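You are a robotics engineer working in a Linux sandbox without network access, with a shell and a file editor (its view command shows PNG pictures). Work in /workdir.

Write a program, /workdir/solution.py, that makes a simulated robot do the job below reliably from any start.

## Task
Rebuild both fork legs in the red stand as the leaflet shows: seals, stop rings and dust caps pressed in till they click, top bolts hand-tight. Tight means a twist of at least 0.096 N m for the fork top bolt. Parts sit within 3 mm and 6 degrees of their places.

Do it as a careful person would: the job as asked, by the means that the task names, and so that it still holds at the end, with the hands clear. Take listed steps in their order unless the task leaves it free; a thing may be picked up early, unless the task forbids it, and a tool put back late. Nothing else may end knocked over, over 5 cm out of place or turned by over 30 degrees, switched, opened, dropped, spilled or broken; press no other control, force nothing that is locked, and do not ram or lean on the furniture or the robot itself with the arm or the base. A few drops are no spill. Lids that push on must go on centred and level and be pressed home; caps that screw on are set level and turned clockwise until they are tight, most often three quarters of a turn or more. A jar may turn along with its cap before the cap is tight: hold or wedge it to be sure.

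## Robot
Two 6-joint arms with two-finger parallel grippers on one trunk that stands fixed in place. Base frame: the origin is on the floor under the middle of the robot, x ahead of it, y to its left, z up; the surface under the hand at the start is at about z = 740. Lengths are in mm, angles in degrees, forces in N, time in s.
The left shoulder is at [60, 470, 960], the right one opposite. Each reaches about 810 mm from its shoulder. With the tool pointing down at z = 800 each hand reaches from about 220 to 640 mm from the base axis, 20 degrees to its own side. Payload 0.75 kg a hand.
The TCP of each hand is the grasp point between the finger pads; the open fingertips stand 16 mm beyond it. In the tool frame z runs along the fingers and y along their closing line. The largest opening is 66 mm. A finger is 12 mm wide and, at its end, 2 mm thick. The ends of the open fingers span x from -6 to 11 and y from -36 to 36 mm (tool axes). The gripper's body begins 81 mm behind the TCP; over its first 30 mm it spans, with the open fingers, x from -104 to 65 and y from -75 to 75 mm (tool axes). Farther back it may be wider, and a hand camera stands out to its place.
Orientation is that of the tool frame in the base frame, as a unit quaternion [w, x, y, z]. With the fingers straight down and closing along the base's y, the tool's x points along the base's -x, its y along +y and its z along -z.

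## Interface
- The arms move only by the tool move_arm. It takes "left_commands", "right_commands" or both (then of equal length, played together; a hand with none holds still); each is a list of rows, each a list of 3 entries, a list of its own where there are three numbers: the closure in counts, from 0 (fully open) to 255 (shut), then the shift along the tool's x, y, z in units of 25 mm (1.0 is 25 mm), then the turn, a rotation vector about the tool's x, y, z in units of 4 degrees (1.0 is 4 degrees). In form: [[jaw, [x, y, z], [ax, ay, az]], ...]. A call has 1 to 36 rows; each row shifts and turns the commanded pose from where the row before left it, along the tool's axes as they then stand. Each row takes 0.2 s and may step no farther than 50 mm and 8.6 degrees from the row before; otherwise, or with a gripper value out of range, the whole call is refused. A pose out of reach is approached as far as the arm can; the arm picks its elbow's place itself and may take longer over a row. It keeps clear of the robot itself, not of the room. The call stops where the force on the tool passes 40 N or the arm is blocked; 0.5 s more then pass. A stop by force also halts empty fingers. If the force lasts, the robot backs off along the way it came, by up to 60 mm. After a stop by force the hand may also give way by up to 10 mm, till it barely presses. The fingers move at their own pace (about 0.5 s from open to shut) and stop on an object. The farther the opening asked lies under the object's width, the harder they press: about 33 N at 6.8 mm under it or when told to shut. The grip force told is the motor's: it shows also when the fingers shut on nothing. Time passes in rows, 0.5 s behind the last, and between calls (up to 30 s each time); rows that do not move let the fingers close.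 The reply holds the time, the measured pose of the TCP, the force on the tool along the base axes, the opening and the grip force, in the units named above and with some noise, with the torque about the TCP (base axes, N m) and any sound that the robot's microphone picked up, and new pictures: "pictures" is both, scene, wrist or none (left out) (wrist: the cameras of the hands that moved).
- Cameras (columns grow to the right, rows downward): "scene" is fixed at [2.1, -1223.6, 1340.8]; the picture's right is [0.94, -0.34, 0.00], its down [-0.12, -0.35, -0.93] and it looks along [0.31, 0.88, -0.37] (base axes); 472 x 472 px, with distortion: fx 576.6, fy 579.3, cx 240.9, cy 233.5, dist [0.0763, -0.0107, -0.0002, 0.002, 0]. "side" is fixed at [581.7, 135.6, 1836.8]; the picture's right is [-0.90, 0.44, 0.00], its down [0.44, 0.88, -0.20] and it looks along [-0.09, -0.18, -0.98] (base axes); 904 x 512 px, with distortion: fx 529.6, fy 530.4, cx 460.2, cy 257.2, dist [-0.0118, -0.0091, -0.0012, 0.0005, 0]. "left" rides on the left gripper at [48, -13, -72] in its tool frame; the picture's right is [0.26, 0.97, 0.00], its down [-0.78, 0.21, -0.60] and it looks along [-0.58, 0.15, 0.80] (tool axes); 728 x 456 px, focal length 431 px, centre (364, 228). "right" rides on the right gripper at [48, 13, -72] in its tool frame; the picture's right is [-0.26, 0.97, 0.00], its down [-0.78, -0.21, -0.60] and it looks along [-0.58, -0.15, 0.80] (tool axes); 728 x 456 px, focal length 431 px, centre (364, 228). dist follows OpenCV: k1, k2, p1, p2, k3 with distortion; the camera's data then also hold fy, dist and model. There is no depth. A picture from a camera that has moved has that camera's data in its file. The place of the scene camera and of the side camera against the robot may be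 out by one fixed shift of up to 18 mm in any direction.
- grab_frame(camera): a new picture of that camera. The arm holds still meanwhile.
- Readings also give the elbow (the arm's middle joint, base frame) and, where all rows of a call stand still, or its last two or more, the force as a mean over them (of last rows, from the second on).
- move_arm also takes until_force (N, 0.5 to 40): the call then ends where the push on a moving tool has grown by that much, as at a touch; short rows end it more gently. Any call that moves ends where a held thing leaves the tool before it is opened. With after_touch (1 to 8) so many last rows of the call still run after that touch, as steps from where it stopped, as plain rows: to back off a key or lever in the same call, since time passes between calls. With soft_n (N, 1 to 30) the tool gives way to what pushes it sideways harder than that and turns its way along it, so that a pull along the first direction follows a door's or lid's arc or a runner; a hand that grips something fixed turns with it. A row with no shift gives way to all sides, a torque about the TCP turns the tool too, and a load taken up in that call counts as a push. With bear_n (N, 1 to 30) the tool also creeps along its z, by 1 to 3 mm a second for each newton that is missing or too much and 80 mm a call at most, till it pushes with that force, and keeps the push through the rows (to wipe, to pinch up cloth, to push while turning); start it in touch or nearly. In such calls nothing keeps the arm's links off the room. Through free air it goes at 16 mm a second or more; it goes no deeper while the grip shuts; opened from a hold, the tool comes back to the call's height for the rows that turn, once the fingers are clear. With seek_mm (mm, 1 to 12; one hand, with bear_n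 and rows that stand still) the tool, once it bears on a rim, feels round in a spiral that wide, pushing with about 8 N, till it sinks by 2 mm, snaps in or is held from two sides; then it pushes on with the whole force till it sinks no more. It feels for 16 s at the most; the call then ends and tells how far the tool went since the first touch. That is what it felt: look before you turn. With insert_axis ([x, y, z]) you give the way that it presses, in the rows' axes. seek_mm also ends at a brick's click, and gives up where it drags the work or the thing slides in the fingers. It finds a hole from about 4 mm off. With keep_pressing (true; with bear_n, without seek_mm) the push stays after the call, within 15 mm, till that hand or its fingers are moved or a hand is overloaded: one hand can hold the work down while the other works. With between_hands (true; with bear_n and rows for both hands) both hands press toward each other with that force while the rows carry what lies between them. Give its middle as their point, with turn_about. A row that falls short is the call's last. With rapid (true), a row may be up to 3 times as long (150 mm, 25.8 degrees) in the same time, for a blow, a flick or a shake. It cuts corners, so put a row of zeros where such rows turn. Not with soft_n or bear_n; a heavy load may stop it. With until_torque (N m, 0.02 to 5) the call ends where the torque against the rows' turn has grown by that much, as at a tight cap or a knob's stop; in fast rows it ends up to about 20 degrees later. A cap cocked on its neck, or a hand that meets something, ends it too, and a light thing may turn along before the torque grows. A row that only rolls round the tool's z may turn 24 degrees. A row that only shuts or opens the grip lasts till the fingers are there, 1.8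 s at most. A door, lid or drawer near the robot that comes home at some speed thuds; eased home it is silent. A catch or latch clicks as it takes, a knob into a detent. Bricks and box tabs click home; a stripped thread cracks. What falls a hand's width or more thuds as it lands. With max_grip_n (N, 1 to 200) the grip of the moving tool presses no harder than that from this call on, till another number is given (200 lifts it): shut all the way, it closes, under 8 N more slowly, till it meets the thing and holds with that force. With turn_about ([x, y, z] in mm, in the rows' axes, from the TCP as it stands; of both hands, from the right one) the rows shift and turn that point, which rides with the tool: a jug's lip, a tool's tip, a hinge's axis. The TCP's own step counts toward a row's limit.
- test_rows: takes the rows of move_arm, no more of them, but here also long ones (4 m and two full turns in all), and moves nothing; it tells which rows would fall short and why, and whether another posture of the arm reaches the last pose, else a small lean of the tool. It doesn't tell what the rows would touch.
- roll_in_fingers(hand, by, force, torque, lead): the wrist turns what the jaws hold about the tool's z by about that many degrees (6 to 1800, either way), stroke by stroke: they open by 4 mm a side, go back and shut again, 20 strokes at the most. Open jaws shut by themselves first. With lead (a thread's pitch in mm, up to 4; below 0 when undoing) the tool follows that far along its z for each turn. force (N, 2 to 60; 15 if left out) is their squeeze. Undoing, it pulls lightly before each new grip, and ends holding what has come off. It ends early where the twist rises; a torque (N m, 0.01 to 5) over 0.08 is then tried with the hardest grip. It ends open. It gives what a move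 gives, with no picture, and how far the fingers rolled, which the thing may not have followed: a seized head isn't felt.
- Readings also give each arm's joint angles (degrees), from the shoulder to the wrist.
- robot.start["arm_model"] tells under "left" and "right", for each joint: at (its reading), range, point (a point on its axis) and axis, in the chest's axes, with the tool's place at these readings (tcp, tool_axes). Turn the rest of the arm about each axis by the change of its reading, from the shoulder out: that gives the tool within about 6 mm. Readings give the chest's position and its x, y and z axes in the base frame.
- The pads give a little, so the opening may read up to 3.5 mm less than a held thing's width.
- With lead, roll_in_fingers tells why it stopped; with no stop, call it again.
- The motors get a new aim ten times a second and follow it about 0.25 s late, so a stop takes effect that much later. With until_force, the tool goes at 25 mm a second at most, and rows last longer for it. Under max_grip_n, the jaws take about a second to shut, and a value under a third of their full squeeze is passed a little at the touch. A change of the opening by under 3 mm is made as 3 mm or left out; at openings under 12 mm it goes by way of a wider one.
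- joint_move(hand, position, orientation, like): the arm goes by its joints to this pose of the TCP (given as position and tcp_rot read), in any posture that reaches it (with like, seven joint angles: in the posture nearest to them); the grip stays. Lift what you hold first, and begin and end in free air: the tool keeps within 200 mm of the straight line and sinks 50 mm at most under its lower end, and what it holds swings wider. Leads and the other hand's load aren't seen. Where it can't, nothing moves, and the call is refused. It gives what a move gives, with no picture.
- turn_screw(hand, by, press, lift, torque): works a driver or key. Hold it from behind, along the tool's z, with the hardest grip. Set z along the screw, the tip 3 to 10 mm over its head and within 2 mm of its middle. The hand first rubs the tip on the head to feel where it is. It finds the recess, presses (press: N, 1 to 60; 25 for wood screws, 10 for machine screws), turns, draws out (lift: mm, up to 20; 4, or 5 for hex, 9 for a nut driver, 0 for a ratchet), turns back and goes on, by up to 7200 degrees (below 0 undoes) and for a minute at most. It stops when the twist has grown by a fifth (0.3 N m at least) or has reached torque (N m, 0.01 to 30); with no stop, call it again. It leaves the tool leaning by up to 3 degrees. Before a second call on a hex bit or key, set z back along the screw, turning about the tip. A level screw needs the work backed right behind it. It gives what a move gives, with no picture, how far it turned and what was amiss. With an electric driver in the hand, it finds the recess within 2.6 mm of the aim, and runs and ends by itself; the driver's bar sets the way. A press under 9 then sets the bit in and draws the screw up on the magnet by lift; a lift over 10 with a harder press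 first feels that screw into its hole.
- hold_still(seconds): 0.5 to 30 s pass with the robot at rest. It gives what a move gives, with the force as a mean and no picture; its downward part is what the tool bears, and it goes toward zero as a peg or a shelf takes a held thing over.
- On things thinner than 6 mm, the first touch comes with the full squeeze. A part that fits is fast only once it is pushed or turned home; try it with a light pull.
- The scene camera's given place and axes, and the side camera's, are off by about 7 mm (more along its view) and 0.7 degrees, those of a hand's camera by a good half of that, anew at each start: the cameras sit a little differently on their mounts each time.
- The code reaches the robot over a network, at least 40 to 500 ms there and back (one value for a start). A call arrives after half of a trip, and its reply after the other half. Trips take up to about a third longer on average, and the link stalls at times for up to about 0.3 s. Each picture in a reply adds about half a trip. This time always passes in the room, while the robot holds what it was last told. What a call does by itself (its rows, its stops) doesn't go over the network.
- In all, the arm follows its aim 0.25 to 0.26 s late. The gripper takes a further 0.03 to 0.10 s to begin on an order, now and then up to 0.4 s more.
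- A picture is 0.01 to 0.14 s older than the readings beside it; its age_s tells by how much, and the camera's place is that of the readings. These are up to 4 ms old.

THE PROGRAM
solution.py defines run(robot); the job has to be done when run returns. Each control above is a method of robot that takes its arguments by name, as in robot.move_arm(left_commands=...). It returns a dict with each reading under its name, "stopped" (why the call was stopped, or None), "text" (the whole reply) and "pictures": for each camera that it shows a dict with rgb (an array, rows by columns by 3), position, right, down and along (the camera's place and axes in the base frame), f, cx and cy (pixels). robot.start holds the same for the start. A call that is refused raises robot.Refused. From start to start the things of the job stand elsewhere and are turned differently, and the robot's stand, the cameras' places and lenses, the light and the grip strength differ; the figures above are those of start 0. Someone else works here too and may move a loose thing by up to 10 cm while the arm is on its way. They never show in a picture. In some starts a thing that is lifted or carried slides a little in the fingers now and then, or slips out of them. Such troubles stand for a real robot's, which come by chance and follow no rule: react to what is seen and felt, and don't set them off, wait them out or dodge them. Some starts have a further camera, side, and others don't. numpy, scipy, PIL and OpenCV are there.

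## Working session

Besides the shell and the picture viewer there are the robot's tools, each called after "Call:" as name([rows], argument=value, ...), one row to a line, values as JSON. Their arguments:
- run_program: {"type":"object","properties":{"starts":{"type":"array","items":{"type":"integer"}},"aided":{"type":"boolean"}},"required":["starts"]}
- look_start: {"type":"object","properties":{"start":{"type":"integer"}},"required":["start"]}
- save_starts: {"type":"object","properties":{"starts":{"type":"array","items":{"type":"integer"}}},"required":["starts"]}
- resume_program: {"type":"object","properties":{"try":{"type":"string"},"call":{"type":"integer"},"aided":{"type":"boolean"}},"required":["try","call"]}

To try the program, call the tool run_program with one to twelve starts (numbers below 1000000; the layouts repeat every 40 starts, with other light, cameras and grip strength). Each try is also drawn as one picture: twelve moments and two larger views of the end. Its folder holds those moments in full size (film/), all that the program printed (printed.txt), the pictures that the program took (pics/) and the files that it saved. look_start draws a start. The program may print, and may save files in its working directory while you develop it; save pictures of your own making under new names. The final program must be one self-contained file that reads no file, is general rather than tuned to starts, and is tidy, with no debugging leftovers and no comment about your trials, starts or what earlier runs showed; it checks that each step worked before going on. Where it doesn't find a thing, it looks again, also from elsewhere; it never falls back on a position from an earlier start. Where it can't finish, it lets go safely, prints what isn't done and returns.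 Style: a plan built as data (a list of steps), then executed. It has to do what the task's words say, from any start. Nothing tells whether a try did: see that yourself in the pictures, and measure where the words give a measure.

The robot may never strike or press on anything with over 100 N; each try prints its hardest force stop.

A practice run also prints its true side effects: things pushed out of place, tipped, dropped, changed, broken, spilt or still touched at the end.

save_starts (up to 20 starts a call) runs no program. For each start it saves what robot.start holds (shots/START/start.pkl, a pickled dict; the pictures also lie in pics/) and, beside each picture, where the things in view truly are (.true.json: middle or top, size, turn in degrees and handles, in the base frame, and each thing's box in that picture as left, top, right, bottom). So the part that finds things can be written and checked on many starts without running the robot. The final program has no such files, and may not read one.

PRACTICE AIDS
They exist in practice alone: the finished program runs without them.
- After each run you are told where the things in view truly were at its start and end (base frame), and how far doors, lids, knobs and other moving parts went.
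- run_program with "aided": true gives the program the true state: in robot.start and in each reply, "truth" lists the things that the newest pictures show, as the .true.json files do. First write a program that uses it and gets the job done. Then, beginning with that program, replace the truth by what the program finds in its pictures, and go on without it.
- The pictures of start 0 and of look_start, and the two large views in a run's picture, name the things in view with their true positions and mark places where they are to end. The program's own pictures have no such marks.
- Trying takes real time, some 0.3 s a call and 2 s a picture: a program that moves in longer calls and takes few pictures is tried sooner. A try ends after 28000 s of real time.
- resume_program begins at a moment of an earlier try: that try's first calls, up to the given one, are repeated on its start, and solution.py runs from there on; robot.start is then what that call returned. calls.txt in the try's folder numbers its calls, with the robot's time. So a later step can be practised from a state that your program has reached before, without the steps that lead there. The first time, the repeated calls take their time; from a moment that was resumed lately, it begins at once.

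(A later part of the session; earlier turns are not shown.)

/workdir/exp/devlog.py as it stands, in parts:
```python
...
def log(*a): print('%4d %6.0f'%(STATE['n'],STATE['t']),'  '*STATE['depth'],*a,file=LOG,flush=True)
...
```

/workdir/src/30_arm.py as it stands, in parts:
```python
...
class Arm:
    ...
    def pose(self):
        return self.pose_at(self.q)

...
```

Call:
run_program(starts=[0,1,5,7,12,15,19,25], aided=true)

```text
start 0: the program ran to its end; ended at 5489 s after 1730 calls; force stops 0; side effects: none; picture: runs/042_start0/film.png
truly, at the start (base frame, mm): backing washer middle [327.0, 135.0, 764.0], turned -90.0 degrees; chrome fork tube middle [564.0, 225.0, 768.0], turned 0.0 degrees; damper rod middle [394.0, 180.0, 761.0], turned 0.0 degrees; short fork spring middle [504.0, 200.0, 764.0], turned 0.0 degrees; spring spacer middle [312.0, 63.0, 762.0], turned -65.0 degrees; backing washer middle [327.0, -135.0, 764.0], turned -90.0 degrees; chrome fork tube middle [564.0, -225.0, 768.0], turned -180.0 degrees; damper rod middle [394.0, -180.0, 761.0], turned 180.0 degrees; short fork spring middle [504.0, -200.0, 764.0], turned 180.0 degrees; spring spacer middle [389.0, -430.0, 753.0], turned 122.0 degrees; fork oil seal middle [499.0, 313.0, 754.0], turned -107.0 degrees; wire stop ring middle [327.0, 270.0, 764.0], turned -90.0 degrees; fork dust cap middle [281.0, 209.0, 754.0], turned 61.0 degrees; fork top bolt middle [442.0, 270.0, 761.0], turned -159.0 degrees; fork oil seal middle [277.0, -294.0, 750.0], turned -59.0 degrees; wire stop ring middle [327.0, -270.0, 764.0], turned -90.0 degrees
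truly, at the end (base frame, mm): backing washer middle [465.0, 59.0, 940.0], turned 145.0 degrees; chrome fork tube middle [465.0, 59.0, 936.0], turned 98.0 degrees; damper rod middle [394.0, 180.0, 761.0], turned 0.0 degrees; short fork spring middle [504.0, 200.0, 764.0], turned 0.0 degrees; spring spacer middle [312.0, 63.0, 762.0], turned -65.0 degrees; backing washer middle [465.0, -60.0, 940.0], turned -173.0 degrees; chrome fork tube middle [464.0, -61.0, 936.0], turned -26.0 degrees; damper rod middle [464.0, -60.0, 856.0], turned 47.0 degrees; short fork spring middle [464.0, -61.0, 966.0], turned 19.0 degrees; spring spacer middle [464.0, -61.0, 1039.0], turned 172.0 degrees; fork oil seal middle [465.0, 59.0, 947.0], turned -109.0 degrees; wire stop ring middle [465.0, 59.0, 953.0], turned 139.0 degrees; fork dust cap middle [465.0, -61.0, 963.0], turned 103.0 degrees; fork top bolt middle [442.0, 270.0, 761.0], turned -160.0 degrees; fork oil seal middle [465.0, -61.0, 947.0], turned -179.0 degrees; wire stop ring middle [464.0, -61.0, 953.0], turned -91.0 degrees
left leg, dust cap over the tube and pressed home: the cap is no longer in the left hand
left leg, dust cap over the tube and pressed home: the cap is no longer in the left hand
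left leg, dust cap over the tube and pressed home: the left hand finds no way to put the cap down
left leg, dust cap over the tube and pressed home: the left hand finds no way to put the cap down
left leg, dust cap over the tube and pressed home: the left hand finds no way to put the cap down
left leg, dust cap over the tube and pressed home: the left hand finds no way to put the cap down
left leg, dust cap over the tube and pressed home: the left hand finds no way to put the cap down
left leg, dust cap over the tube and pressed home: the cap is no longer in the left hand
right leg, oil seal pressed till it clicks: the seal is no longer in the right hand
right leg, tube in, gold end down: no free way for the right arm
right leg, top bolt hand-tight: the bolt is not where it was
not done: left leg, dust cap over the tube and pressed home
not done: left leg, damper into the tube, head up
not done: left leg, spring into the tube
not done: left leg, spacer onto the spring
not done: left leg, top bolt hand-tight

start 1: the program ran to its end; ended at 3669 s after 1325 calls; force stops 0; side effects: fork driver is still touched; picture: runs/042_start1/film.png
truly, at the start (base frame, mm): backing washer middle [327.0, 35.0, 764.0], turned -90.0 degrees; chrome fork tube middle [564.0, 125.0, 768.0], turned 0.0 degrees; damper rod middle [394.0, 80.0, 761.0], turned 0.0 degrees; short fork spring middle [504.0, 100.0, 764.0], turned 0.0 degrees; spring spacer middle [464.0, 41.0, 762.0], turned -145.0 degrees; backing washer middle [327.0, -235.0, 764.0], turned -90.0 degrees; chrome fork tube middle [564.0, -325.0, 768.0], turned -180.0 degrees; damper rod middle [394.0, -280.0, 761.0], turned 180.0 degrees; short fork spring middle [504.0, -300.0, 764.0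], turned 180.0 degrees; spring spacer middle [304.0, -325.0, 762.0], turned 12.0 degrees; fork oil seal middle [336.0, -6.0, 754.0], turned 86.0 degrees; wire stop ring middle [327.0, 170.0, 764.0], turned -90.0 degrees; fork dust cap middle [308.0, 255.0, 757.0], turned 61.0 degrees; fork top bolt middle [431.0, 99.0, 761.0], turned 78.0 degrees; fork oil seal middle [364.0, -532.0, 745.0], turned 53.0 degrees; wire stop ring middle [327.0, -370.0, 764.0], turned -90.0 degrees
truly, at the end (base frame, mm): backing washer middle [465.0, -40.0, 940.0], turned -23.0 degrees; chrome fork tube middle [564.0, 125.0, 768.0], turned 0.0 degrees; damper rod middle [393.0, 77.0, 761.0], turned -180.0 degrees; short fork spring middle [504.0, 100.0, 764.0], turned 0.0 degrees; spring spacer middle [464.0, 41.0, 762.0], turned -145.0 degrees; chrome fork tube middle [465.0, -160.0, 936.0], turned -67.0 degrees; damper rod middle [465.0, -160.0, 856.0], turned -22.0 degrees; short fork spring middle [466.0, -159.0, 966.0], turned -19.0 degrees; spring spacer middle [466.0, -159.0, 1039.0], turned 60.0 degrees; fork oil seal middle [465.0, -39.0, 947.0], turned 139.0 degrees; wire stop ring middle [327.0, 170.0, 764.0], turned -90.0 degrees; fork dust cap middle [308.0, 255.0, 757.0], turned 61.0 degrees; fork top bolt middle [431.0, 99.0, 761.0], turned 78.0 degrees; fork oil seal middle [465.0, -159.0, 947.0], turned 67.0 degrees; wire stop ring middle [465.0, -159.0, 953.0], turned -90.0 degrees; fork dust cap middle [465.0, -159.0, 964.0], turned 80.0 degrees
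right leg, dust cap over the tube and pressed home: the cap is no longer in the right hand
right leg, dust cap over the tube and pressed home: the cap is no longer in the right hand
right leg, dust cap over the tube and pressed home: the right hand finds no way to put the cap down
right leg, dust cap over the tube and pressed home: the cap does not go into its mouth
right leg, top bolt hand-tight: the bolt is not where it was
left leg, oil seal pressed till it clicks: the driver is no longer in the left hand
left leg, oil seal pressed till it clicks: the driver is no longer in the left hand
left leg, oil seal pressed till it clicks: the driver is no longer in the left hand
left leg, oil seal pressed till it clicks: the driver is not where it was
left leg, oil seal pressed till it clicks: the driver is no longer in the left hand
left leg, oil seal pressed till it clicks: the left hand finds no way to put the driver down
left leg, oil seal pressed till it clicks: the left hand finds no way to put the driver down
left leg, oil seal pressed till it clicks: the left hand finds no way to put the driver down
letting go: the left hand finds no way to put the driver down
letting go: the left hand finds no way to put the driver down
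letting go: the left hand finds no way to put the driver down
letting go: the left hand finds no way to put the driver down
letting go: the left hand finds no way to put the driver down
letting go: the left hand finds no way to put the driver down
letting go: the left hand finds no way to put the driver down
letting go: the left hand finds no way to put the driver down
not done: left leg, oil seal pressed till it clicks
not done: left leg, stop ring pressed till it clicks
not done: left leg, tube in, gold end down
not done: left leg, dust cap over the tube and pressed home
not done: left leg, damper into the tube, head up
not done: left leg, spring into the tube
not done: left leg, spacer onto the spring
not done: left leg, top bolt hand-tight

start 5: the program ran to its end; ended at 2284 s after 785 calls; force stops 0; side effects: none; picture: runs/042_start5/film.png
truly, at the start (base frame, mm): backing washer middle [377.0, 185.0, 764.0], turned -90.0 degrees; chrome fork tube middle [614.0, 275.0, 768.0], turned 0.0 degrees; damper rod middle [444.0, 230.0, 761.0], turned 0.0 degrees; short fork spring middle [554.0, 250.0, 764.0], turned 0.0 degrees; spring spacer middle [557.0, 358.0, 762.0], turned 111.0 degrees; backing washer middle [377.0, -85.0, 764.0], turned -90.0 degrees; chrome fork tube middle [614.0, -175.0, 768.0], turned -180.0 degrees; damper rod middle [444.0, -130.0, 761.0], turned 180.0 degrees; short fork spring middle [554.0, -150.0, 764.0], turned 180.0 degrees; spring spacer middle [507.0, -295.0, 762.0], turned 124.0 degrees; fork oil seal middle [350.0, 241.0, 754.0], turned -174.0 degrees; wire stop ring middle [377.0, 320.0, 764.0], turned -90.0 degrees; fork dust cap middle [439.0, 399.0, 757.0], turned 158.0 degrees;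 fork top bolt middle [513.0, 245.0, 761.0], turned 88.0 degrees; fork oil seal middle [377.0, -155.0, 754.0], turned -90.0 degrees; wire stop ring middle [377.0, -220.0, 764.0], turned -90.0 degrees
truly, at the end (base frame, mm): backing washer middle [514.0, 110.0, 940.0], turned -174.0 degrees; chrome fork tube middle [515.0, 109.0, 936.0], turned 112.0 degrees; damper rod middle [443.0, 230.0, 761.0], turned 0.0 degrees; short fork spring middle [553.0, 250.0, 764.0], turned 0.0 degrees; spring spacer middle [557.0, 358.0, 762.0], turned 111.0 degrees; backing washer middle [514.0, -11.0, 940.0], turned -166.0 degrees; chrome fork tube middle [514.0, -10.0, 936.0], turned 45.0 degrees; damper rod middle [443.0, -130.0, 761.0], turned 180.0 degrees; short fork spring middle [553.0, -150.0, 764.0], turned -180.0 degrees; spring spacer middle [507.0, -295.0, 762.0], turned 124.0 degrees; fork oil seal middle [514.0, 110.0, 947.0], turned 54.0 degrees; wire stop ring middle [514.0, 110.0, 953.0], turned 180.0 degrees; fork dust cap middle [443.0, 397.0, 757.0], turned 159.0 degrees; fork top bolt middle [513.0, 245.0, 761.0], turned 89.0 degrees; fork oil seal middle [514.0, -10.0, 947.0], turned -15.0 degrees; wire stop ring middle [514.0, -10.0, 953.0], turned -88.0 degrees
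left leg, dust cap over the tube and pressed home: the cap is no longer in the left hand
left leg, dust cap over the tube and pressed home: the cap is no longer in the left hand
left leg, dust cap over the tube and pressed home: the cap is no longer in the left hand
left leg, dust cap over the tube and pressed home: the cap is no longer in the left hand
left leg, dust cap over the tube and pressed home: the cap is no longer in the left hand
left leg, dust cap over the tube and pressed home: the cap is no longer in the left hand
left leg, dust cap over the tube and pressed home: the cap is no longer in the left hand
left leg, dust cap over the tube and pressed home: the cap is no longer in the left hand
right leg, oil seal pressed till it clicks: the seal is no longer in the right hand
right leg, dust cap over the tube and pressed home: the cap is no longer in the right hand
right leg, dust cap over the tube and pressed home: the cap is not where it was
right leg, dust cap over the tube and pressed home: the cap is no longer in the right hand
right leg, dust cap over the tube and pressed home: the cap is no longer in the right hand
right leg, dust cap over the tube and pressed home: the cap is no longer in the right hand
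right leg, dust cap over the tube and pressed home: the cap is no longer in the right hand
right leg, dust cap over the tube and pressed home: the cap is not where it was
right leg, dust cap over the tube and pressed home: the cap is not where it was
not done: left leg, dust cap over the tube and pressed home
not done: left leg, damper into the tube, head up
not done: left leg, spring into the tube
not done: left leg, spacer onto the spring
not done: left leg, top bolt hand-tight
not done: right leg, dust cap over the tube and pressed home
not done: right leg, damper into the tube, head up
not done: right leg, spring into the tube
not done: right leg, spacer onto the spring
not done: right leg, top bolt hand-tight

start 7: the program ran to its end; ended at 4528 s after 1667 calls; force stops 9, the hardest at 47 N; side effects: none; picture: runs/042_start7/film.png
truly, at the start (base frame, mm): backing washer middle [327.0, 85.0, 764.0], turned -90.0 degrees; chrome fork tube middle [564.0, 175.0, 768.0], turned 0.0 degrees; damper rod middle [394.0, 130.0, 761.0], turned 0.0 degrees; short fork spring middle [504.0, 150.0, 764.0], turned 0.0 degrees; spring spacer middle [518.0, 287.0, 762.0], turned -2.0 degrees; backing washer middle [327.0, -185.0, 764.0], turned -90.0 degrees; chrome fork tube middle [564.0, -275.0, 768.0], turned -180.0 degrees; damper rod middle [394.0, -230.0, 761.0], turned 180.0 degrees; short fork spring middle [504.0, -250.0, 764.0], turned 180.0 degrees; spring spacer middle [346.0, -369.0, 762.0], turned 148.0 degrees; fork oil seal middle [455.0, 246.0, 754.0], turned -28.0 degrees; wire stop ring middle [327.0, 220.0, 764.0], turned -90.0 degrees; fork dust cap middle [281.0, 148.0, 754.0], turned 1.0 degrees; fork top bolt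 middle [279.0, 15.0, 752.0], turned 170.0 degrees; fork oil seal middle [340.0, -223.0, 754.0], turned 69.0 degrees; wire stop ring middle [327.0, -320.0, 764.0], turned -90.0 degrees
truly, at the end (base frame, mm): backing washer middle [466.0, 8.0, 940.0], turned -9.0 degrees; chrome fork tube middle [466.0, 8.0, 936.0], turned 109.0 degrees; damper rod middle [466.0, 8.0, 856.0], turned 118.0 degrees; short fork spring middle [465.0, 9.0, 966.0], turned 132.0 degrees; spring spacer middle [465.0, 9.0, 1039.0], turned 57.0 degrees; backing washer middle [475.0, -111.0, 940.0], turned -84.0 degrees; chrome fork tube middle [475.0, -112.0, 936.0], turned -21.0 degrees; damper rod middle [393.0, -229.0, 761.0], turned -180.0 degrees; short fork spring middle [503.0, -249.0, 764.0], turned -180.0 degrees; spring spacer middle [345.0, -368.0, 762.0], turned 148.0 degrees; fork oil seal middle [466.0, 8.0, 947.0], turned 10.0 degrees; fork dust cap middle [466.0, 8.0, 964.0], turned 87.0 degrees; fork top bolt middle [466.0, 8.0, 1068.0], turned -134.0 degrees; fork oil seal middle [475.0, -111.0, 946.0], turned 117.0 degrees; wire stop ring middle [475.0, -112.0, 953.0], turned -87.0 degrees; fork dust cap middle [615.0, -155.0, 753.0], turned 110.0 degrees
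nding the parts: the left arm does not get on
right leg, oil seal pressed till it clicks: the seal is no longer in the right hand
right leg, oil seal pressed till it clicks: the seal is no longer in the right hand
right leg, oil seal pressed till it clicks: the seal is no longer in the right hand
right leg, dust cap over the tube and pressed home: the cap is no longer in the right hand
right leg, dust cap over the tube and pressed home: the right arm was stopped in row 4 (right hand): the force on the tool passed its limit at 47 N (the readings are from after the stop); the commanded pose is now the measured one
right leg, dust cap over the tube and pressed home: the right arm was stopped in row 4 (right hand): the force on the tool passed its limit at 42 N (the readings are from after the stop); the commanded pose is now the measured one
right leg, damper into the tube, head up: the damper sits in the hand so that it cannot be put in
right leg, damper into the tube, head up: the damper sits in the hand so that it cannot be put in
right leg, damper into the tube, head up: the damper sits in the hand so that it cannot be put in
right leg, damper into the tube, head up: the damper sits in the hand so that it cannot be put in
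right leg, damper into the tube, head up: the damper sits in the hand so that it cannot be put in
right leg, damper into the tube, head up: the damper sits in the hand so that it cannot be put in
right leg, damper into the tube, head up: the damper sits in the hand so that it cannot be put in
right leg, damper into the tube, head up: the damper sits in the hand so that it cannot be put in
left leg, tube in, gold end down: no free way for the left arm
left leg, dust cap over the tube and pressed home: the left hand finds no way to put the cap down
left leg, dust cap over the tube and pressed home: the cap is no longer in the left hand
left leg, dust cap over the tube and pressed home: the cap has not gone into its place
left leg, spring into the tube: the right arm was stopped in row 17 (right hand): the force on the tool passed its limit at 40 N (the readings are from after the stop); the commanded pose is now the measured one
left leg, spacer onto the spring: the spacer has not gone into its place
left leg, spacer onto the spring: the spacer is not where it was
not done: right leg, damper into the tube, head up
not done: right leg, spring into the tube
not done: right leg, spacer onto the spring
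not done: right leg, top bolt hand-tight

start 12: the program did not end by itself; ended at 978 s after 358 calls; force stops 4, the hardest at 40 N; side effects: none; picture: runs/042_start12/film.png
truly, at the start (base frame, mm): backing washer middle [377.0, 85.0, 764.0], turned -90.0 degrees; chrome fork tube middle [614.0, 175.0, 768.0], turned 0.0 degrees; damper rod middle [444.0, 130.0, 761.0], turned 0.0 degrees; short fork spring middle [554.0, 150.0, 764.0], turned 0.0 degrees; spring spacer middle [374.0, 43.0, 762.0], turned 94.0 degrees; backing washer middle [377.0, -185.0, 764.0], turned -90.0 degrees; chrome fork tube middle [614.0, -275.0, 768.0], turned -180.0 degrees; damper rod middle [444.0, -230.0, 761.0], turned 180.0 degrees; short fork spring middle [554.0, -250.0, 764.0], turned 180.0 degrees; spring spacer middle [513.0, -245.0, 762.0], turned -105.0 degrees; fork oil seal middle [391.0, -127.0, 754.0], turned -95.0 degrees; wire stop ring middle [377.0, 220.0, 764.0], turned -90.0 degrees; fork dust cap middle [497.0, 119.0, 757.0], turned -179.0 degrees; fork top bolt middle [491.0, 175.0, 761.0], turned -29.0 degrees; fork oil seal middle [521.0, -478.0, 745.0], turned 166.0 degrees; wire stop ring middle [377.0, -320.0, 764.0], turned -90.0 degrees
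truly, at the end (base frame, mm): backing washer middle [377.0, 85.0, 764.0], turned -90.0 degrees; chrome fork tube middle [614.0, 175.0, 768.0], turned 0.0 degrees; damper rod middle [444.0, 130.0, 761.0], turned 0.0 degrees; short fork spring middle [554.0, 150.0, 764.0], turned 0.0 degrees; spring spacer middle [374.0, 43.0, 762.0], turned 94.0 degrees; backing washer middle [514.0, -110.0, 940.0], turned -86.0 degrees; chrome fork tube middle [614.0, -275.0, 768.0], turned -180.0 degrees; damper rod middle [444.0, -230.0, 761.0], turned 180.0 degrees; short fork spring middle [554.0, -250.0, 764.0], turned -180.0 degrees; spring spacer middle [513.0, -245.0, 762.0], turned -105.0 degrees; fork oil seal middle [391.0, -127.0, 754.0], turned -95.0 degrees; wire stop ring middle [377.0, 220.0, 764.0], turned -90.0 degrees; fork dust cap middle [497.0, 119.0, 757.0], turned -179.0 degrees; fork top bolt middle [491.0, 175.0, 761.0], turned -29.0 degrees; fork oil seal middle [515.0, -110.0, 947.0], turned 173.0 degrees; wire stop ring middle [515.0, -110.0, 953.0], turned -89.0 degrees
finding the parts: the left arm does not get on

start 15: the program ran to its end; ended at 5989 s after 1760 calls; force stops 0; side effects: fork driver on the floor; picture: runs/042_start15/film.png
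truly, at the start (base frame, mm): backing washer middle [327.0, 135.0, 764.0], turned -90.0 degrees; chrome fork tube middle [564.0, 225.0, 768.0], turned 0.0 degrees; damper rod middle [394.0, 180.0, 761.0], turned 0.0 degrees; short fork spring middle [504.0, 200.0, 764.0], turned 0.0 degrees; spring spacer middle [459.0, 275.0, 762.0], turned 12.0 degrees; backing washer middle [327.0, -135.0, 764.0], turned -90.0 degrees; chrome fork tube middle [564.0, -225.0, 768.0], turned -180.0 degrees; damper rod middle [394.0, -180.0, 761.0], turned 180.0 degrees; short fork spring middle [504.0, -200.0, 764.0], turned -180.0 degrees; spring spacer middle [511.0, -459.0, 753.0], turned 38.0 degrees; fork oil seal middle [340.0, 179.0, 754.0], turned 144.0 degrees; wire stop ring middle [327.0, 270.0, 764.0], turned -90.0 degrees; fork dust cap middle [367.0, 342.0, 757.0], turned -18.0 degrees; fork top bolt middle [439.0, 234.0, 761.0], turned -108.0 degrees; fork oil seal middle [279.0, -263.0, 751.0], turned 7.0 degrees; wire stop ring middle [327.0, -270.0, 764.0], turned -90.0 degrees
truly, at the end (base frame, mm): backing washer middle [465.0, 59.0, 940.0], turned 127.0 degrees; chrome fork tube middle [563.0, 225.0, 768.0], turned 0.0 degrees; damper rod middle [393.0, 180.0, 761.0], turned 0.0 degrees; short fork spring middle [503.0, 200.0, 764.0], turned 0.0 degrees; spring spacer middle [459.0, 275.0, 762.0], turned 12.0 degrees; backing washer middle [464.0, -60.0, 940.0], turned 176.0 degrees; chrome fork tube middle [464.0, -60.0, 936.0], turned -37.0 degrees; damper rod middle [464.0, -60.0, 856.0], turned 25.0 degrees; short fork spring middle [464.0, -61.0, 966.0], turned 9.0 degrees; spring spacer middle [464.0, -61.0, 1039.0], turned 39.0 degrees; fork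 oil seal middle [464.0, 60.0, 947.0], turned -4.0 degrees; wire stop ring middle [465.0, 60.0, 954.0], turned 128.0 degrees; fork dust cap middle [367.0, 342.0, 757.0], turned -18.0 degrees; fork top bolt middle [439.0, 234.0, 761.0], turned -108.0 degrees; fork oil seal middle [464.0, -60.0, 947.0], turned -130.0 degrees; wire stop ring middle [464.0, -60.0, 953.0], turned 46.0 degrees
right leg, oil seal pressed till it clicks: the seal is no longer in the right hand
right leg, stop ring pressed till it clicks: the ring is no longer in the right hand
right leg, stop ring pressed till it clicks: the ring is not where it was
right leg, stop ring pressed till it clicks: the ring is not where it was
right leg, stop ring pressed till it clicks: the ring is not where it was
right leg, dust cap over the tube and pressed home: the right hand finds no way to put the cap down
right leg, dust cap over the tube and pressed home: the right hand finds no way to put the cap down
right leg, dust cap over the tube and pressed home: the right hand finds no way to put the cap down
right leg, dust cap over the tube and pressed home: the cap is no longer in the right hand
left leg, oil seal pressed till it clicks: the seal has not gone into its place
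left leg, oil seal pressed till it clicks: the seal is no longer in the left hand
left leg, oil seal pressed till it clicks: the driver does not go into its mouth
left leg, stop ring pressed till it clicks: the left arm cannot go straight to its goal
left leg, stop ring pressed till it clicks: the left arm cannot go straight to its goal
left leg, stop ring pressed till it clicks: the left arm cannot go straight to its goal
left leg, stop ring pressed till it clicks: the driver is not where it was
left leg, stop ring pressed till it clicks: no driver is to be seen
left leg, stop ring pressed till it clicks: no driver is to be seen
left leg, stop ring pressed till it clicks: no driver is to be seen
left leg, stop ring pressed till it clicks: no driver is to be seen
not done: left leg, stop ring pressed till it clicks
not done: left leg, tube in, gold end down
not done: left leg, dust cap over the tube and pressed home
not done: left leg, damper into the tube, head up
not done: left leg, spring into the tube
not done: left leg, spacer onto the spring
not done: left leg, top bolt hand-tight

start 19: the program ran to its end; ended at 3510 s after 1366 calls; force stops 0; side effects: fork damper is still touched; picture: runs/042_start19/film.png
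truly, at the start (base frame, mm): backing washer middle [327.0, 185.0, 764.0], turned -90.0 degrees; chrome fork tube middle [564.0, 275.0, 768.0], turned 0.0 degrees; damper rod middle [393.0, 230.0, 761.0], turned 0.0 degrees; short fork spring middle [504.0, 250.0, 764.0], turned 0.0 degrees; spring spacer middle [619.0, 384.0, 750.0], turned 87.0 degrees; backing washer middle [327.0, -85.0, 764.0], turned -90.0 degrees; chrome fork tube middle [564.0, -175.0, 768.0], turned -180.0 degrees; damper rod middle [394.0, -130.0, 761.0], turned 180.0 degrees; short fork spring middle [504.0, -150.0, 764.0], turned -180.0 degrees; spring spacer middle [344.0, -389.0, 753.0], turned -121.0 degrees; fork oil seal middle [322.0, -23.0, 754.0], turned -178.0 degrees; wire stop ring middle [327.0, 320.0, 764.0], turned -90.0 degrees; fork dust cap middle [500.0, 361.0, 757.0], turned 45.0 degrees; fork top bolt middle [459.0, 254.0, 761.0], turned 44.0 degrees; fork oil seal middle [311.0, -124.0, 754.0], turned -147.0 degrees; wire stop ring middle [327.0, -220.0, 764.0], turned -90.0 degrees
truly, at the end (base frame, mm): backing washer middle [465.0, 110.0, 940.0], turned 127.0 degrees; chrome fork tube middle [465.0, 110.0, 936.0], turned 93.0 degrees; damper rod middle [429.0, 470.0, 1191.0], turned 55.0 degrees; short fork spring middle [503.0, 250.0, 764.0], turned 0.0 degrees; spring spacer middle [619.0, 384.0, 750.0], turned 87.0 degrees; backing washer middle [327.0, -85.0, 764.0], turned -90.0 degrees; chrome fork tube middle [564.0, -175.0, 768.0], turned -180.0 degrees; damper rod middle [394.0, -130.0, 761.0], turned -180.0 degrees; short fork spring middle [504.0, -150.0, 764.0], turned -180.0 degrees; spring spacer middle [344.0, -389.0, 753.0], turned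 -121.0 degrees; fork oil seal middle [465.0, 110.0, 947.0], turned 31.0 degrees; wire stop ring middle [465.0, 110.0, 953.0], turned 118.0 degrees; fork dust cap middle [465.0, 110.0, 964.0], turned 40.0 degrees; fork top bolt middle [459.0, 254.0, 761.0], turned 44.0 degrees; fork oil seal middle [311.0, -124.0, 754.0], turned -147.0 degrees; wire stop ring middle [327.0, -220.0, 764.0], turned -90.0 degrees
 left hand finds no way to put the damper down
left leg, damper into the tube, head up: the left hand finds no way to put the damper down
left leg, damper into the tube, head up: the left hand finds no way to put the damper down
letting go: the left hand finds no way to put the damper down
letting go: the left hand finds no way to put the damper down
letting go: the left hand finds no way to put the damper down
letting go: the left hand finds no way to put the damper down
letting go: the left hand finds no way to put the damper down
letting go: the left hand finds no way to put the damper down
letting go: the left hand finds no way to put the damper down
letting go: the left hand finds no way to put the damper down
right leg, washer into the mouth: the left hand finds no way to put the damper down
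right leg, washer into the mouth: the left hand finds no way to put the damper down
right leg, washer into the mouth: the left hand finds no way to put the damper down
right leg, washer into the mouth: the left hand finds no way to put the damper down
right leg, washer into the mouth: the left hand finds no way to put the damper down
right leg, washer into the mouth: the left hand finds no way to put the damper down
right leg, washer into the mouth: the left hand finds no way to put the damper down
right leg, washer into the mouth: the left hand finds no way to put the damper down
letting go: the left hand finds no way to put the damper down
letting go: the left hand finds no way to put the damper down
letting go: the left hand finds no way to put the damper down
letting go: the left hand finds no way to put the damper down
letting go: the left hand finds no way to put the damper down
letting go: the left hand finds no way to put the damper down
letting go: the left hand finds no way to put the damper down
letting go: the left hand finds no way to put the damper down
not done: left leg, damper into the tube, head up
not done: left leg, spring into the tube
not done: left leg, spacer onto the spring
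not done: left leg, top bolt hand-tight
not done: right leg, washer into the mouth
not done: right leg, oil seal pressed till it clicks
not done: right leg, stop ring pressed till it clicks
not done: right leg, tube in, gold end down
not done: right leg, dust cap over the tube and pressed home
not done: right leg, damper into the tube, head up
not done: right leg, spring into the tube
not done: right leg, spacer onto the spring
not done: right leg, top bolt hand-tight

start 25: the program ran to its end; ended at 3579 s after 1296 calls; force stops 1, the hardest at 64 N; side effects: none; picture: runs/042_start25/film.png
truly, at the start (base frame, mm): backing washer middle [327.0, 135.0, 764.0], turned -90.0 degrees; chrome fork tube middle [564.0, 225.0, 768.0], turned 0.0 degrees; damper rod middle [394.0, 180.0, 761.0], turned 0.0 degrees; short fork spring middle [504.0, 200.0, 764.0], turned 0.0 degrees; spring spacer middle [365.0, 71.0, 762.0], turned 168.0 degrees; backing washer middle [327.0, -135.0, 764.0], turned -90.0 degrees; chrome fork tube middle [564.0, -225.0, 768.0], turned -180.0 degrees; damper rod middle [394.0, -180.0, 761.0], turned 180.0 degrees; short fork spring middle [504.0, -200.0, 764.0], turned -180.0 degrees; spring spacer middle [486.0, -444.0, 753.0], turned -46.0 degrees; fork oil seal middle [455.0, 201.0, 754.0], turned -106.0 degrees; wire stop ring middle [327.0, 270.0, 764.0], turned -90.0 degrees; fork dust cap middle [410.0, 315.0, 757.0], turned 47.0 degrees; fork top bolt middle [559.0, 41.0, 761.0], turned -109.0 degrees; fork oil seal middle [443.0, -203.0, 754.0], turned 75.0 degrees; fork dust cap middle [341.0, -437.0, 749.0], turned -21.0 degrees
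truly, at the end (base frame, mm): backing washer middle [465.0, 61.0, 940.0], turned 130.0 degrees; chrome fork tube middle [464.0, 60.0, 936.0], turned 57.0 degrees; damper rod middle [464.0, 61.0, 856.0], turned 120.0 degrees; short fork spring middle [466.0, 61.0, 966.0], turned 127.0 degrees; spring spacer middle [465.0, 60.0, 1039.0], turned -163.0 degrees; backing washer middle [465.0, -59.0, 940.0], turned 178.0 degrees; chrome fork tube middle [465.0, -60.0, 936.0], turned -5.0 degrees; damper rod middle [394.0, -180.0, 761.0], turned -180.0 degrees; short fork spring middle [504.0, -200.0, 764.0], turned -180.0 degrees; spring spacer middle [486.0, -444.0, 753.0], turned -46.0 degrees; fork oil seal middle [465.0, 61.0, 947.0], turned 162.0 degrees; wire stop ring middle [465.0, 61.0, 953.0], turned 129.0 degrees; fork dust cap middle [464.0, 61.0, 963.0], turned -87.0 degrees; fork top bolt middle [464.0, 60.0, 1068.0], turned -90.0 degrees; fork oil seal middle [465.0, -59.0, 947.0], turned 86.0 degrees; fork dust cap middle [594.0, -19.0, 757.0], turned 139.0 degrees
right leg, dust cap over the tube and pressed home: the cap does not go into its mouth
right leg, dust cap over the tube and pressed home: the cap has not gone into its place
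right leg, dust cap over the tube and pressed home: the hands find no way to take the cap
right leg, dust cap over the tube and pressed home: the hands find no way to take the cap
right leg, dust cap over the tube and pressed home: the hands find no way to take the cap
right leg, dust cap over the tube and pressed home: the hands find no way to take the cap
right leg, dust cap over the tube and pressed home: the hands find no way to take the cap
right leg, dust cap over the tube and pressed home: the hands find no way to take the cap
left leg, dust cap over the tube and pressed home: the cap is no longer in the left hand
left leg, dust cap over the tube and pressed home: the cap is no longer in the left hand
left leg, dust cap over the tube and pressed home: the cap is no longer in the left hand
left leg, dust cap over the tube and pressed home: the left hand finds no way to put the cap down
left leg, dust cap over the tube and pressed home: the cap is no longer in the left hand
left leg, damper into the tube, head up: the right arm was stopped in row 16 (right hand): the force on the tool passed its limit at 64 N (the readings are from after the stop); the commanded pose is now the measured one
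not done: right leg, dust cap over the tube and pressed home
not done: right leg, damper into the tube, head up
not done: right leg, spring into the tube
not done: right leg, spacer onto the spring
not done: right leg, top bolt hand-tight
```

```bash
cd /workdir; cat /tmp/d1.txt /tmp/d2.txt | sort -n | sed -e 's/sim [0-9]* calls [0-9]* pics [0-9]* cpu [0-9]*//' -e 's/strokes [rl] tilt [0-9]* roll [A-Za-z]* [-0-9.]*;\?//g' | grep '[a-z]' | cut -c1-200; tail -8 runs/042_start12/log.txt | cut -c1-220; tail -3 runs/042_start12/printed.txt; cat tools/lg.sh
```

```text
0 [0 0]   r-spacer: no free way for the left arm; 
2 [0 0]   r-spacer: no free way for the left arm; 
3 [0 0]  relay bolt; l-bolt: the hands find no way to take the bolt; 
10 [150 -50]  r-bolt: the hands find no way to hold the tube and turn the bolt; 
11 [  50 -100]   relay seal; 
12 [ 50 -50]   relay seal; 
15 [0 0]   r-spacer: no free way for the left arm; 
18 [0 0]   r-spacer: no free way for the left arm; 
22 [150 -50]  r-bolt: the hands find no way to hold the tube and turn the bolt; relay seal; l-seal: the hands find no way to take the seal; 
23 [0 0]   r-spacer: no free way for the left arm; 
28 [100 -50]  r-seal: no free way for the left arm; r-ring: no free way for the left arm;  
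29 [ 100 -100]  r-bolt: the hands find no way to hold the tube and turn the bolt; 
30 [100 -50]  r-ring: no free way for the left arm;  
32 [0 0]   r-spacer: no free way for the left arm; 
34 [50 50]  relay bolt;  
36 [0 0]   r-spacer: no free way for the left arm; 
 349    953     plan_pick right tube@[564.0, -225.5, 768.0]^[0.0, -57.3, 0.0] -> cost 0.5 gap 42 tilt 62 roll 180 
 351    966     travel right -> None | q [7, 45, 66, 34, 63, -95] gap 41.5/0.1 F [-14, -1, -4] miss [0.1, 0.2, -0.2, 0.3, 0.5, 0.5]
 352    967       fit (v135) tube moved [-0.5, -0.4, -0.0] turn 0.0 share 0.87 128
 352    967     refit (v135) tube -> (tube@[563.5, -225.9, 768.0]^[-0.0, -57.3, 0.0] 0.82) TRUE [564.0, -225.0, 768.0] tilt 90 yaw -180.0
 353    970     glide right -> None miss [2.1, -0.0, 0.8] | q [8, 50, 65, 34, 59, -96] gap 41.5/0.0 F [0, 1, -1]
 354    970       fit (v136) tube moved [0.1, -0.0, -0.1] turn 0.0 share 0.94 132
 354    970     refit (v136) tube -> (tube@[563.6, -225.9, 767.9]^[0.0, -57.3, -0.0] 0.81) TRUE [564.0, -225.0, 768.0] tilt 90 yaw -180.0
 355    973     glide right -> None miss [-1.4, 0.3, -1.5] | q [10, 53, 64, 35, 56, -97] gap 41.5/0.0 F [-8, -2, -1]
finding the parts: the left arm does not get on
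#!/bin/bash
# lg.sh run from to [fit]  : log lines between call numbers
f=/workdir/runs/$1/log.txt
awk -v a=$2 -v b=$3 '$1>=a && $1<=b' $f | grep -v -E '!! stops so far: [0-9]+, the hardest at [0-9]+ N$' | { if [ -z "$4" ]; then grep -v '  fit '; else cat; fi; } | sed -e 's/, /,/g' -e 's/  */ /g' -e 's/stops so far[^|]*//' -e 's/; the commanded pose.*//' -e 's/\.0\b//g' | cut -c1-${W:-200}
```

```bash
cd /workdir; grep -nE 'STEP 4|PRINT' runs/042_start5/log.txt | head -4; W=200 tools/lg.sh 042_start5 $(grep 'STEP 4' runs/042_start5/log.txt | awk '{print $1}') $(( $(grep 'STEP 4' runs/042_start5/log.txt | awk '{print $1}') + 22 )) | head -40
```

```text
534: 312    885  STEP 4 left cap
547: 321    913  PRINT left leg, dust cap over the tube and pressed home: the cap is no longer in the left hand
565: 341    954  PRINT left leg, dust cap over the tube and pressed home: the cap is no longer in the left hand
583: 352    988  PRINT left leg, dust cap over the tube and pressed home: the cap is no longer in the left hand
 312 885 < inspect -> True 
 312 885 DONE 3 left tube
 312 885 CHECKPOINT 4 call 312 real 1002 cpu 109
 312 885 STEP 4 left cap
 312 885 > take left cap@[389,348.8,756.8]^[0.7,1.1,57.3]
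 313 893 travel right -> None | q [-1,-26,96,1,75,-1] gap 66/0.1 F [2,2,2] miss [-0.8,-0.6,0.5,1.1,-0.3,-0.9]
 313 893 plan_pick left cap@[389,348.8,756.8]^[0.7,1.1,57.3] -> cost 0.2 gap 61 tilt 46 roll 180 
 315 902 travel left -> None | q [-39,25,116,50,62,41] gap 61/0.1 F [0,1,-5] miss [-0.2,0.3,-0.4,-0.1,0,-0.4]
 316 903 refit (v115) cap -> (cap@[389.1,349,756.9]^[-0.3,-0.3,57.3] 0.81) TRUE [389,349,757] tilt 0 yaw 158
 317 906 glide left -> None miss [0.9,-1.6,0.8] | q [-36,31,116,56,58,35] gap 61/0 F [3,-1,-3]
 318 907 refit (v116) cap -> (cap@[389,349,757.1]^[-0.3,-0.3,57.3] 0.83) TRUE [389,349,757] tilt 0 yaw 158
 319 910 glide left -> None miss [1,-2.3,1.3] | q [-33,35,116,60,55,32] gap 61/0.1 F [0,1,-2]
 320 911 settle left -> True 1 calls,miss [0.4,0.4,0.4]
 321 913 !! stopped in row 2 (left hand): the held thing left the tool
 321 913 PRINT left leg,dust cap over the tube and pressed home: the cap is no longer in the left hand
 321 913 > recover 
 322 914 set_gap left 50.50 -> None gap 50.5 force 0
 323 916 > trace left
 323 916 > search cap [388.6,348.8,756.9]
 324 920 travel left -> None | q [-43,18,105,37,83,46] gap 66/0.1 F [-4,3,-2] miss [-0.1,-0.1,0.4,0.3,-0,-0]
 325 920 spot cap 1 ['(cap@[388.9,349.1,756.2]^[-0.6,-0.4,57.3] 0.83)']
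 325 920 > take left cap@[388.9,349.1,756.2]^[-0.6,-0.4,57.3]
 325 920 plan_pick left cap@[388.9,349.1,756.2]^[-0.6,-0.4,57.3] -> cost 0.5 gap 61 tilt 46 roll 180 
 326 930 travel left -> None | q [19,29,109,-49,69,-47] gap 61/0.1 F [-2,-1,-3] miss [0.3,0.6,-0.2,0.2,0.2,0]
 327 930 refit (v118) cap -> (cap@[388.8,348.6,756.6]^[0.1,0.9,57.3] 0.84) TRUE [389,349,757] tilt 0 yaw 158
 328 933 glide left -> None miss [0.2,0.4,-1] | q [16,34,110,-54,64,-44] gap 61/0.1 F [7,4,-5]
 329 934 refit (v119) cap -> (cap@[388.5,348.7,756.9]^[0.2,0.8,57.3] 0.88) TRUE [389,349,757] tilt 0 yaw 158
 330 937 glide left -> None miss [-0,0.4,-0.1] | q [13,38,110,-57,61,-41] gap 61.1/0.1 F [-4,-2,-2]
```

```bash
cd /workdir; ls -la runs/042_start12 | head -20; tail -4 runs/042_start12/calls.txt | cut -c1-200; free -m; cat /sys/fs/cgroup/memory.max /sys/fs/cgroup/memory.events 2>/dev/null; for s in 0 1 5 7 15 19 25; do tail -1 runs/042_start$s/log.txt; done; df -h /workdir | tail -1
```

```text
total 20584
drwxr-xr-x  4 agent agent    4096 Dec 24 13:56 .
drwxr-xr-x 61 agent agent    4096 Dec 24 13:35 ..
-rw-r--r--  1 agent agent    7382 Jan  1  1970 calls.txt
drwxr-xr-x  2 agent agent    4096 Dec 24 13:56 film
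-rw-r--r--  1 agent agent 1161066 Jan  1  1970 film.png
-rw-r--r--  1 agent agent   59285 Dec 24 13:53 log.txt
drwxr-xr-x  2 agent agent   12288 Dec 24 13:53 pics
-rw-r--r--  1 agent agent      48 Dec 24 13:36 printed.txt
-rw-r--r--  1 agent agent 8783433 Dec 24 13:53 record.pkl
-rw-r--r--  1 agent agent  123626 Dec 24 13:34 solution.py
-rw-r--r--  1 agent agent 2720473 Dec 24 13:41 state0.pkl
-rw-r--r--  1 agent agent 2720302 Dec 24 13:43 state1.pkl
-rw-r--r--  1 agent agent 2720133 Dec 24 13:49 state2.pkl
-rw-r--r--  1 agent agent 2719961 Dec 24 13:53 state3.pkl
355 973.1 s move_arm
356 974.8 s move_arm
357 976.4 s move_arm
358 978.1 s move_arm
               total        used        free      shared  buff/cache   available
Mem:            3984         346        3284          13         589        3637
Swap:              0           0           0
1730   5488  END real 7302 cpu 445
1325   3669  END real 4596 cpu 342
 785   2284  END real 2410 cpu 209
1667   4528  END real 6270 cpu 351
1760   5989  END real 6722 cpu 707
1366   3510  END real 3819 cpu 337
1296   3579  END real 4790 cpu 308
/dev/vda        252G  5.1G   77G   7% /
```

```bash
cd /workdir; for s in 0 1 5 7 15 19 25; do echo "== $s"; grep -E -B2 'PRINT.*(cap|seal) is no longer' runs/042_start$s/log.txt | grep -vE 'PRINT|^--' | sed -e 's/  */ /g' -e 's/stops so far[^|]*//' | grep -E '!!|set_gap|find_in' | cut -c1-90 | awk '{$2="";print}' | tr '\n' ';' | sed -e 's/stopped in row/row/g' -e 's/the held thing left the tool/LEFT/g' -e 's/ hand)//g'; echo; done; grep -h 'set_gap.* 41.50' runs/042_*/log.txt | awk '{print $(NF-2)"/"$NF}' | tr '\n' ' '; echo;  grep -h 'set_gap.* 32' runs/042_*/log.txt | awk '{print $(NF-2)"/"$NF}' | tr '\n' ' '
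```

```text
== 0
341  !! row 3 (left: LEFT; the commanded pos;353  !! row 3 (left: LEFT; the commanded pos;985  !! row 11 (left: LEFT; the commanded po;
== 1
296  set_gap right 41.50 -> None gap 42.6 force 3.2;297  !! row 7 (right: LEFT; the commanded pos;315  !! row 3 (right: LEFT; the commanded pos;
== 5
321  !! row 2 (left: LEFT; the commanded pose;341  !! row 2 (left: LEFT; the commanded pose;352  !! row 2 (left: LEFT; the commanded pose;363  !! row 2 (left: LEFT; the commanded pos;380  !! row 2 (left: LEFT; the commanded pos;392  !! row 2 (left: LEFT; the commanded pos;404  !! row 2 (left: LEFT; the commanded pos;415  !! row 2 (left: LEFT; the commanded pos;694  !! row 2 (right: LEFT; the commanded po;716  !! row 2 (right: LEFT; the commanded po;729  !! row 2 (right: LEFT; the commanded po;742  !! row 2 (right: LEFT; the commanded po;762  !! row 2 (right: LEFT; the commanded po;
== 7
261  set_gap right 32 -> None gap 41.4 force 31.0;272  set_gap right 32 -> None gap 41.0 force 30.3;511  !! row 4 (right: LEFT; the commanded po;1135  !! row 7 (left: LEFT; the commanded pos;
== 15
847  !! row 8 (right: LEFT; the commanded po;
== 19
600  !! row 3 (left: LEFT; the commanded pos;1113  !! row 11 (left: LEFT; the commanded po;
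== 25
739  !! row 3 (left: LEFT; the commanded pos;757  !! row 3 (left: LEFT; the commanded pos;775  !! row 2 (left: LEFT; the commanded pos;927  !! row 7 (left: LEFT; the commanded pos;
41.9/3.4 43.9/10.3 42.6/3.2 42.3/4.3 42.0/3.2 42.2/3.0 41.8/2.8 42.0/3.9 44.0/10.3 41.8/3.3 41.8/3.1 42.0/3.3 44.1/14.1 42.2/3.9 42.2/2.9 43.7/11.6 44.1/12.5 
32.2/0.7 34.8/32.8 25.6/32.8 32.2/0.5 32.5/0.0 21.0/32.4 20.8/32.9 32.7/0.1 21.0/32.5 20.8/32.4 32.9/0.2 21.0/32.0 32.5/0.0 21.0/32.9 32.1/1.2 19.5/32.9 17.7/32.9 21.0/32.7 25.2/32.5 32.7/0.0 21.0/32.6 21.0/32.7 32.7/0.0 32.7/0.0 32.7/0.0 20.4/32.9 21.0/32.9 32.7/0.0 21.0/32.8 20.7/32.5 32.7/0.1 32.7/0.0 32.7/0.1 20.7/32.8 31.8/0.9 32.2/1.1 34.6/32.9 34.6/32.5 32.3/1.1 34.6/32.9 17.5/32.6 20.5/32.9 20.9/32.9 32.7/0.0 32.7/0.0 32.7/0.1 32.7/0.1 20.9/32.8 20.9/32.7 32.7/0.0 32.7/0.0 32.7/0.1 20.9/32.9 32.3/0.1 32.7/0.1 30.8/0.8 34.2/7.2 35.0/32.2 34.6/32.7 32.3/1.3 31.9/1.1 34.5/32.9 30.7/1.7 31.9/1.1 34.8/32.8 19.4/32.5 18.6/32.8 32.8/0.1 20.9/32.6 20.9/32.5 20.9/32.7 32.5/0.0 20.9/32.7 32.8/0.1 20.9/32.7 20.9/32.7 20.9/32.8 20.9/32.8 20.9/32.6 32.1/1.6 34.7/32.7 25.4/32.8 32.1/1.3 34.8/32.7 34.8/32.8 25.4/32.4 32.3/1.1 41.4/31.0 41.0/30.3 34.6/32.7 19.4/32.8 19.4/32.9 19.4/32.4 19.4/32.5 30.8/1.4 34.6/32.7 25.5/32.8 18.6/32.9 20.9/32.6 25.5/32.8 20.9/32.7 20.9/32.9 20.9/32.8 20.9/32.8 20.9/32.6 20.9/32.8 20.9/32.8 20.9/32.7 20.9/32.6 20.9/32.6 20.9/32.8 32.3/0.0 20.9/32.7 20.9/32.7 
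```

```bash
cd /workdir; cat > tools/st.sh <<'E'
#!/bin/bash
# st.sh run stepindex pattern : lines of one step that match
f=/workdir/runs/$1/log.txt
awk -v k=$2 '$3=="STEP"{on=($4==k)} on' $f | grep -E "$3" | grep -v -E '!! stops so far: [0-9]+, the hardest at [0-9]+ N$' | sed -e 's/, /,/g' -e 's/  */ /g' -e 's/stops so far[^|]*//' -e 's/; the commanded pose.*//' -e 's/\.0\b//g' -e 's/ bases.*//' -e 's/ yaw [-0-9.]*$//' -e 's/| q \[[^]]*\]//' -e 's/ -> None//' -e 's/,57\.[0-9]\]/]/g' | awk '{$2="";print}' | cut -c1-${W:-170}
E
chmod +x tools/st.sh; tools/st.sh 042_start0 4 'PRINT|set_gap|!!|< enter|dip|< centre|find_in_hand left.*held cap@\[[0-9.]*, [0-9.]*, [78]|< gauge' | head -42
```

```text
341  !! stopped in row 3 (left hand): the held thing left the tool
341  PRINT left leg,dust cap over the tube and pressed home: the cap is no longer in the left hand
342  set_gap left 51.70 gap 51.6 force 0
353  !! stopped in row 3 (left hand): the held thing left the tool
353  PRINT left leg,dust cap over the tube and pressed home: the cap is no longer in the left hand
354  set_gap left 50.00 gap 50.1 force 0.1
366  set_gap left 41.50 gap 41.9 force 3.4
372  < gauge -> True held [465.3,62.7,1102.4]^[0.3,-0.4] tip [465.3,62.7,1093.9] TRUE [466,63,1103] tilt 1
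374  < gauge -> True held [466,60.7,1079.5]^[0.6,-1.5] tip [465.9,60.9,1071] TRUE [466,61,1079] tilt 1
381  < gauge -> True held [465.1,59,1078.3]^[0.7,-1.8] tip [465,59.3,1069.8] TRUE [465,60,1078] tilt 1
388  < gauge -> True held [465.1,60.2,1074.4]^[0.6,-2.3] tip [465,60.5,1065.9] TRUE [465,61,1074] tilt 1
395  < gauge -> True held [464.4,59.1,1078.4]^[0.2,-1.7] tip [464.3,59.4,1069.9] TRUE [464,60,1078] tilt 1
402  < gauge -> True held [464,59.8,1077.6]^[0.8,0.7] tip [463.9,59.7,1069.1] TRUE [464,61,1077] tilt 1
402  < centre -> True
403  dip 9.63 point [465.1,58.6,1065] gap 41.9/2.3 F [-4,2,-2] held [465.2,58.7,1073.5]^[0.9,0.7]
404  dip 4 point [465.5,58,1065.1] gap 41.9/3.2 F [-4,2,-3] held [465.6,58.1,1073.6]^[0.7,0.8]
405  < gauge -> True held [465.2,59.8,1073.4]^[-0.3,0.5] tip [465.2,59.7,1064.9] TRUE [465,59,1074] tilt 2
405  < enter -> False
407  < gauge -> True held [465.7,59.1,1082]^[-0.7,0.2] tip [465.8,59.1,1073.5] TRUE [466,59,1082] tilt 2
410  < gauge -> True held [464.7,61.2,1076.2]^[-0.5,-1.3] tip [464.8,61.4,1067.7] TRUE [465,61,1076] tilt 3
415  < gauge -> True held [464.8,61.6,1077.1]^[0.1,-0.9] tip [464.8,61.7,1068.6] TRUE [465,60,1078] tilt 2
420  < gauge -> True held [464.7,62.1,1077.6]^[0.6,-0] tip [464.6,62.1,1069.1] TRUE [465,58,1078] tilt 1
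427  < gauge -> True held [464.8,61.6,1076]^[0.3,0.6] tip [464.8,61.5,1067.5] TRUE [465,57,1077] tilt 1
432  < gauge -> True held [464.8,62.1,1076.8]^[-0.9,0.4] tip [465,62,1068.3] TRUE [464,56,1078] tilt 1
434  < gauge -> True held [464.9,62.4,1077]^[-0.6,1] tip [465,62.2,1068.5] TRUE [464,54,1079] tilt 1
434  < centre -> False
436  < gauge -> True held [464.5,62.3,1082.3]^[-0.1,1.3] tip [464.5,62.1,1073.8] TRUE [464,54,1085] tilt 1
443  < gauge -> True held [464.9,61.9,1075.9]^[-0.2,1.3] tip [464.9,61.7,1067.4] TRUE [463,52,1080] tilt 1
450  < gauge -> True held [464.9,62,1076]^[-0.1,1.7] tip [464.9,61.8,1067.5] TRUE [463,50,1082] tilt 1
457  < gauge -> True held [464.8,62,1075.9]^[-0.6,1.8] tip [464.9,61.7,1067.4] TRUE [462,47,1084] tilt 1
464  < gauge -> True held [464.9,62,1075.7]^[-0.2,2.2] tip [464.9,61.7,1067.2] TRUE [461,45,1085] tilt 2
471  < gauge -> True held [463.1,59.3,1077.9]^[-0.6,2.4] tip [463.2,58.9,1069.4] TRUE [460,42,1088] tilt 2
478  < gauge -> True held [464.7,63.1,1077.5]^[-0.9,2.1] tip [464.8,62.7,1069] TRUE [461,43,1088] tilt 2
478  < centre -> False
480  < gauge -> True held [464.7,62.8,1081.7]^[-0.6,2.3] tip [464.8,62.5,1073.2] TRUE [460,42,1093] tilt 2
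487  < gauge -> True held [464.9,61.6,1075.1]^[-0.3,1.5] tip [465,61.4,1066.6] TRUE [461,40,1087] tilt 1
494  < gauge -> True held [464.9,62.7,1077]^[-0.4,1.9] tip [464.9,62.4,1068.5] TRUE [461,39,1091] tilt 1
501  < gauge -> True held [464.8,62.3,1076.2]^[-0.5,2.1] tip [464.9,62,1067.7] TRUE [461,37,1091] tilt 2
508  < gauge -> True held [464.7,62.9,1077.2]^[-1,2.2] tip [464.9,62.6,1068.7] TRUE [461,35,1093] tilt 2
515  < gauge -> True held [464.8,61.7,1075.2]^[-0.8,2.4] tip [464.9,61.4,1066.7] TRUE [462,33,1093] tilt 2
522  < gauge -> True held [464.8,63,1077.4]^[-0.5,2.2] tip [464.9,62.7,1068.9] TRUE [462,32,1096] tilt 2
522  < centre -> False
```

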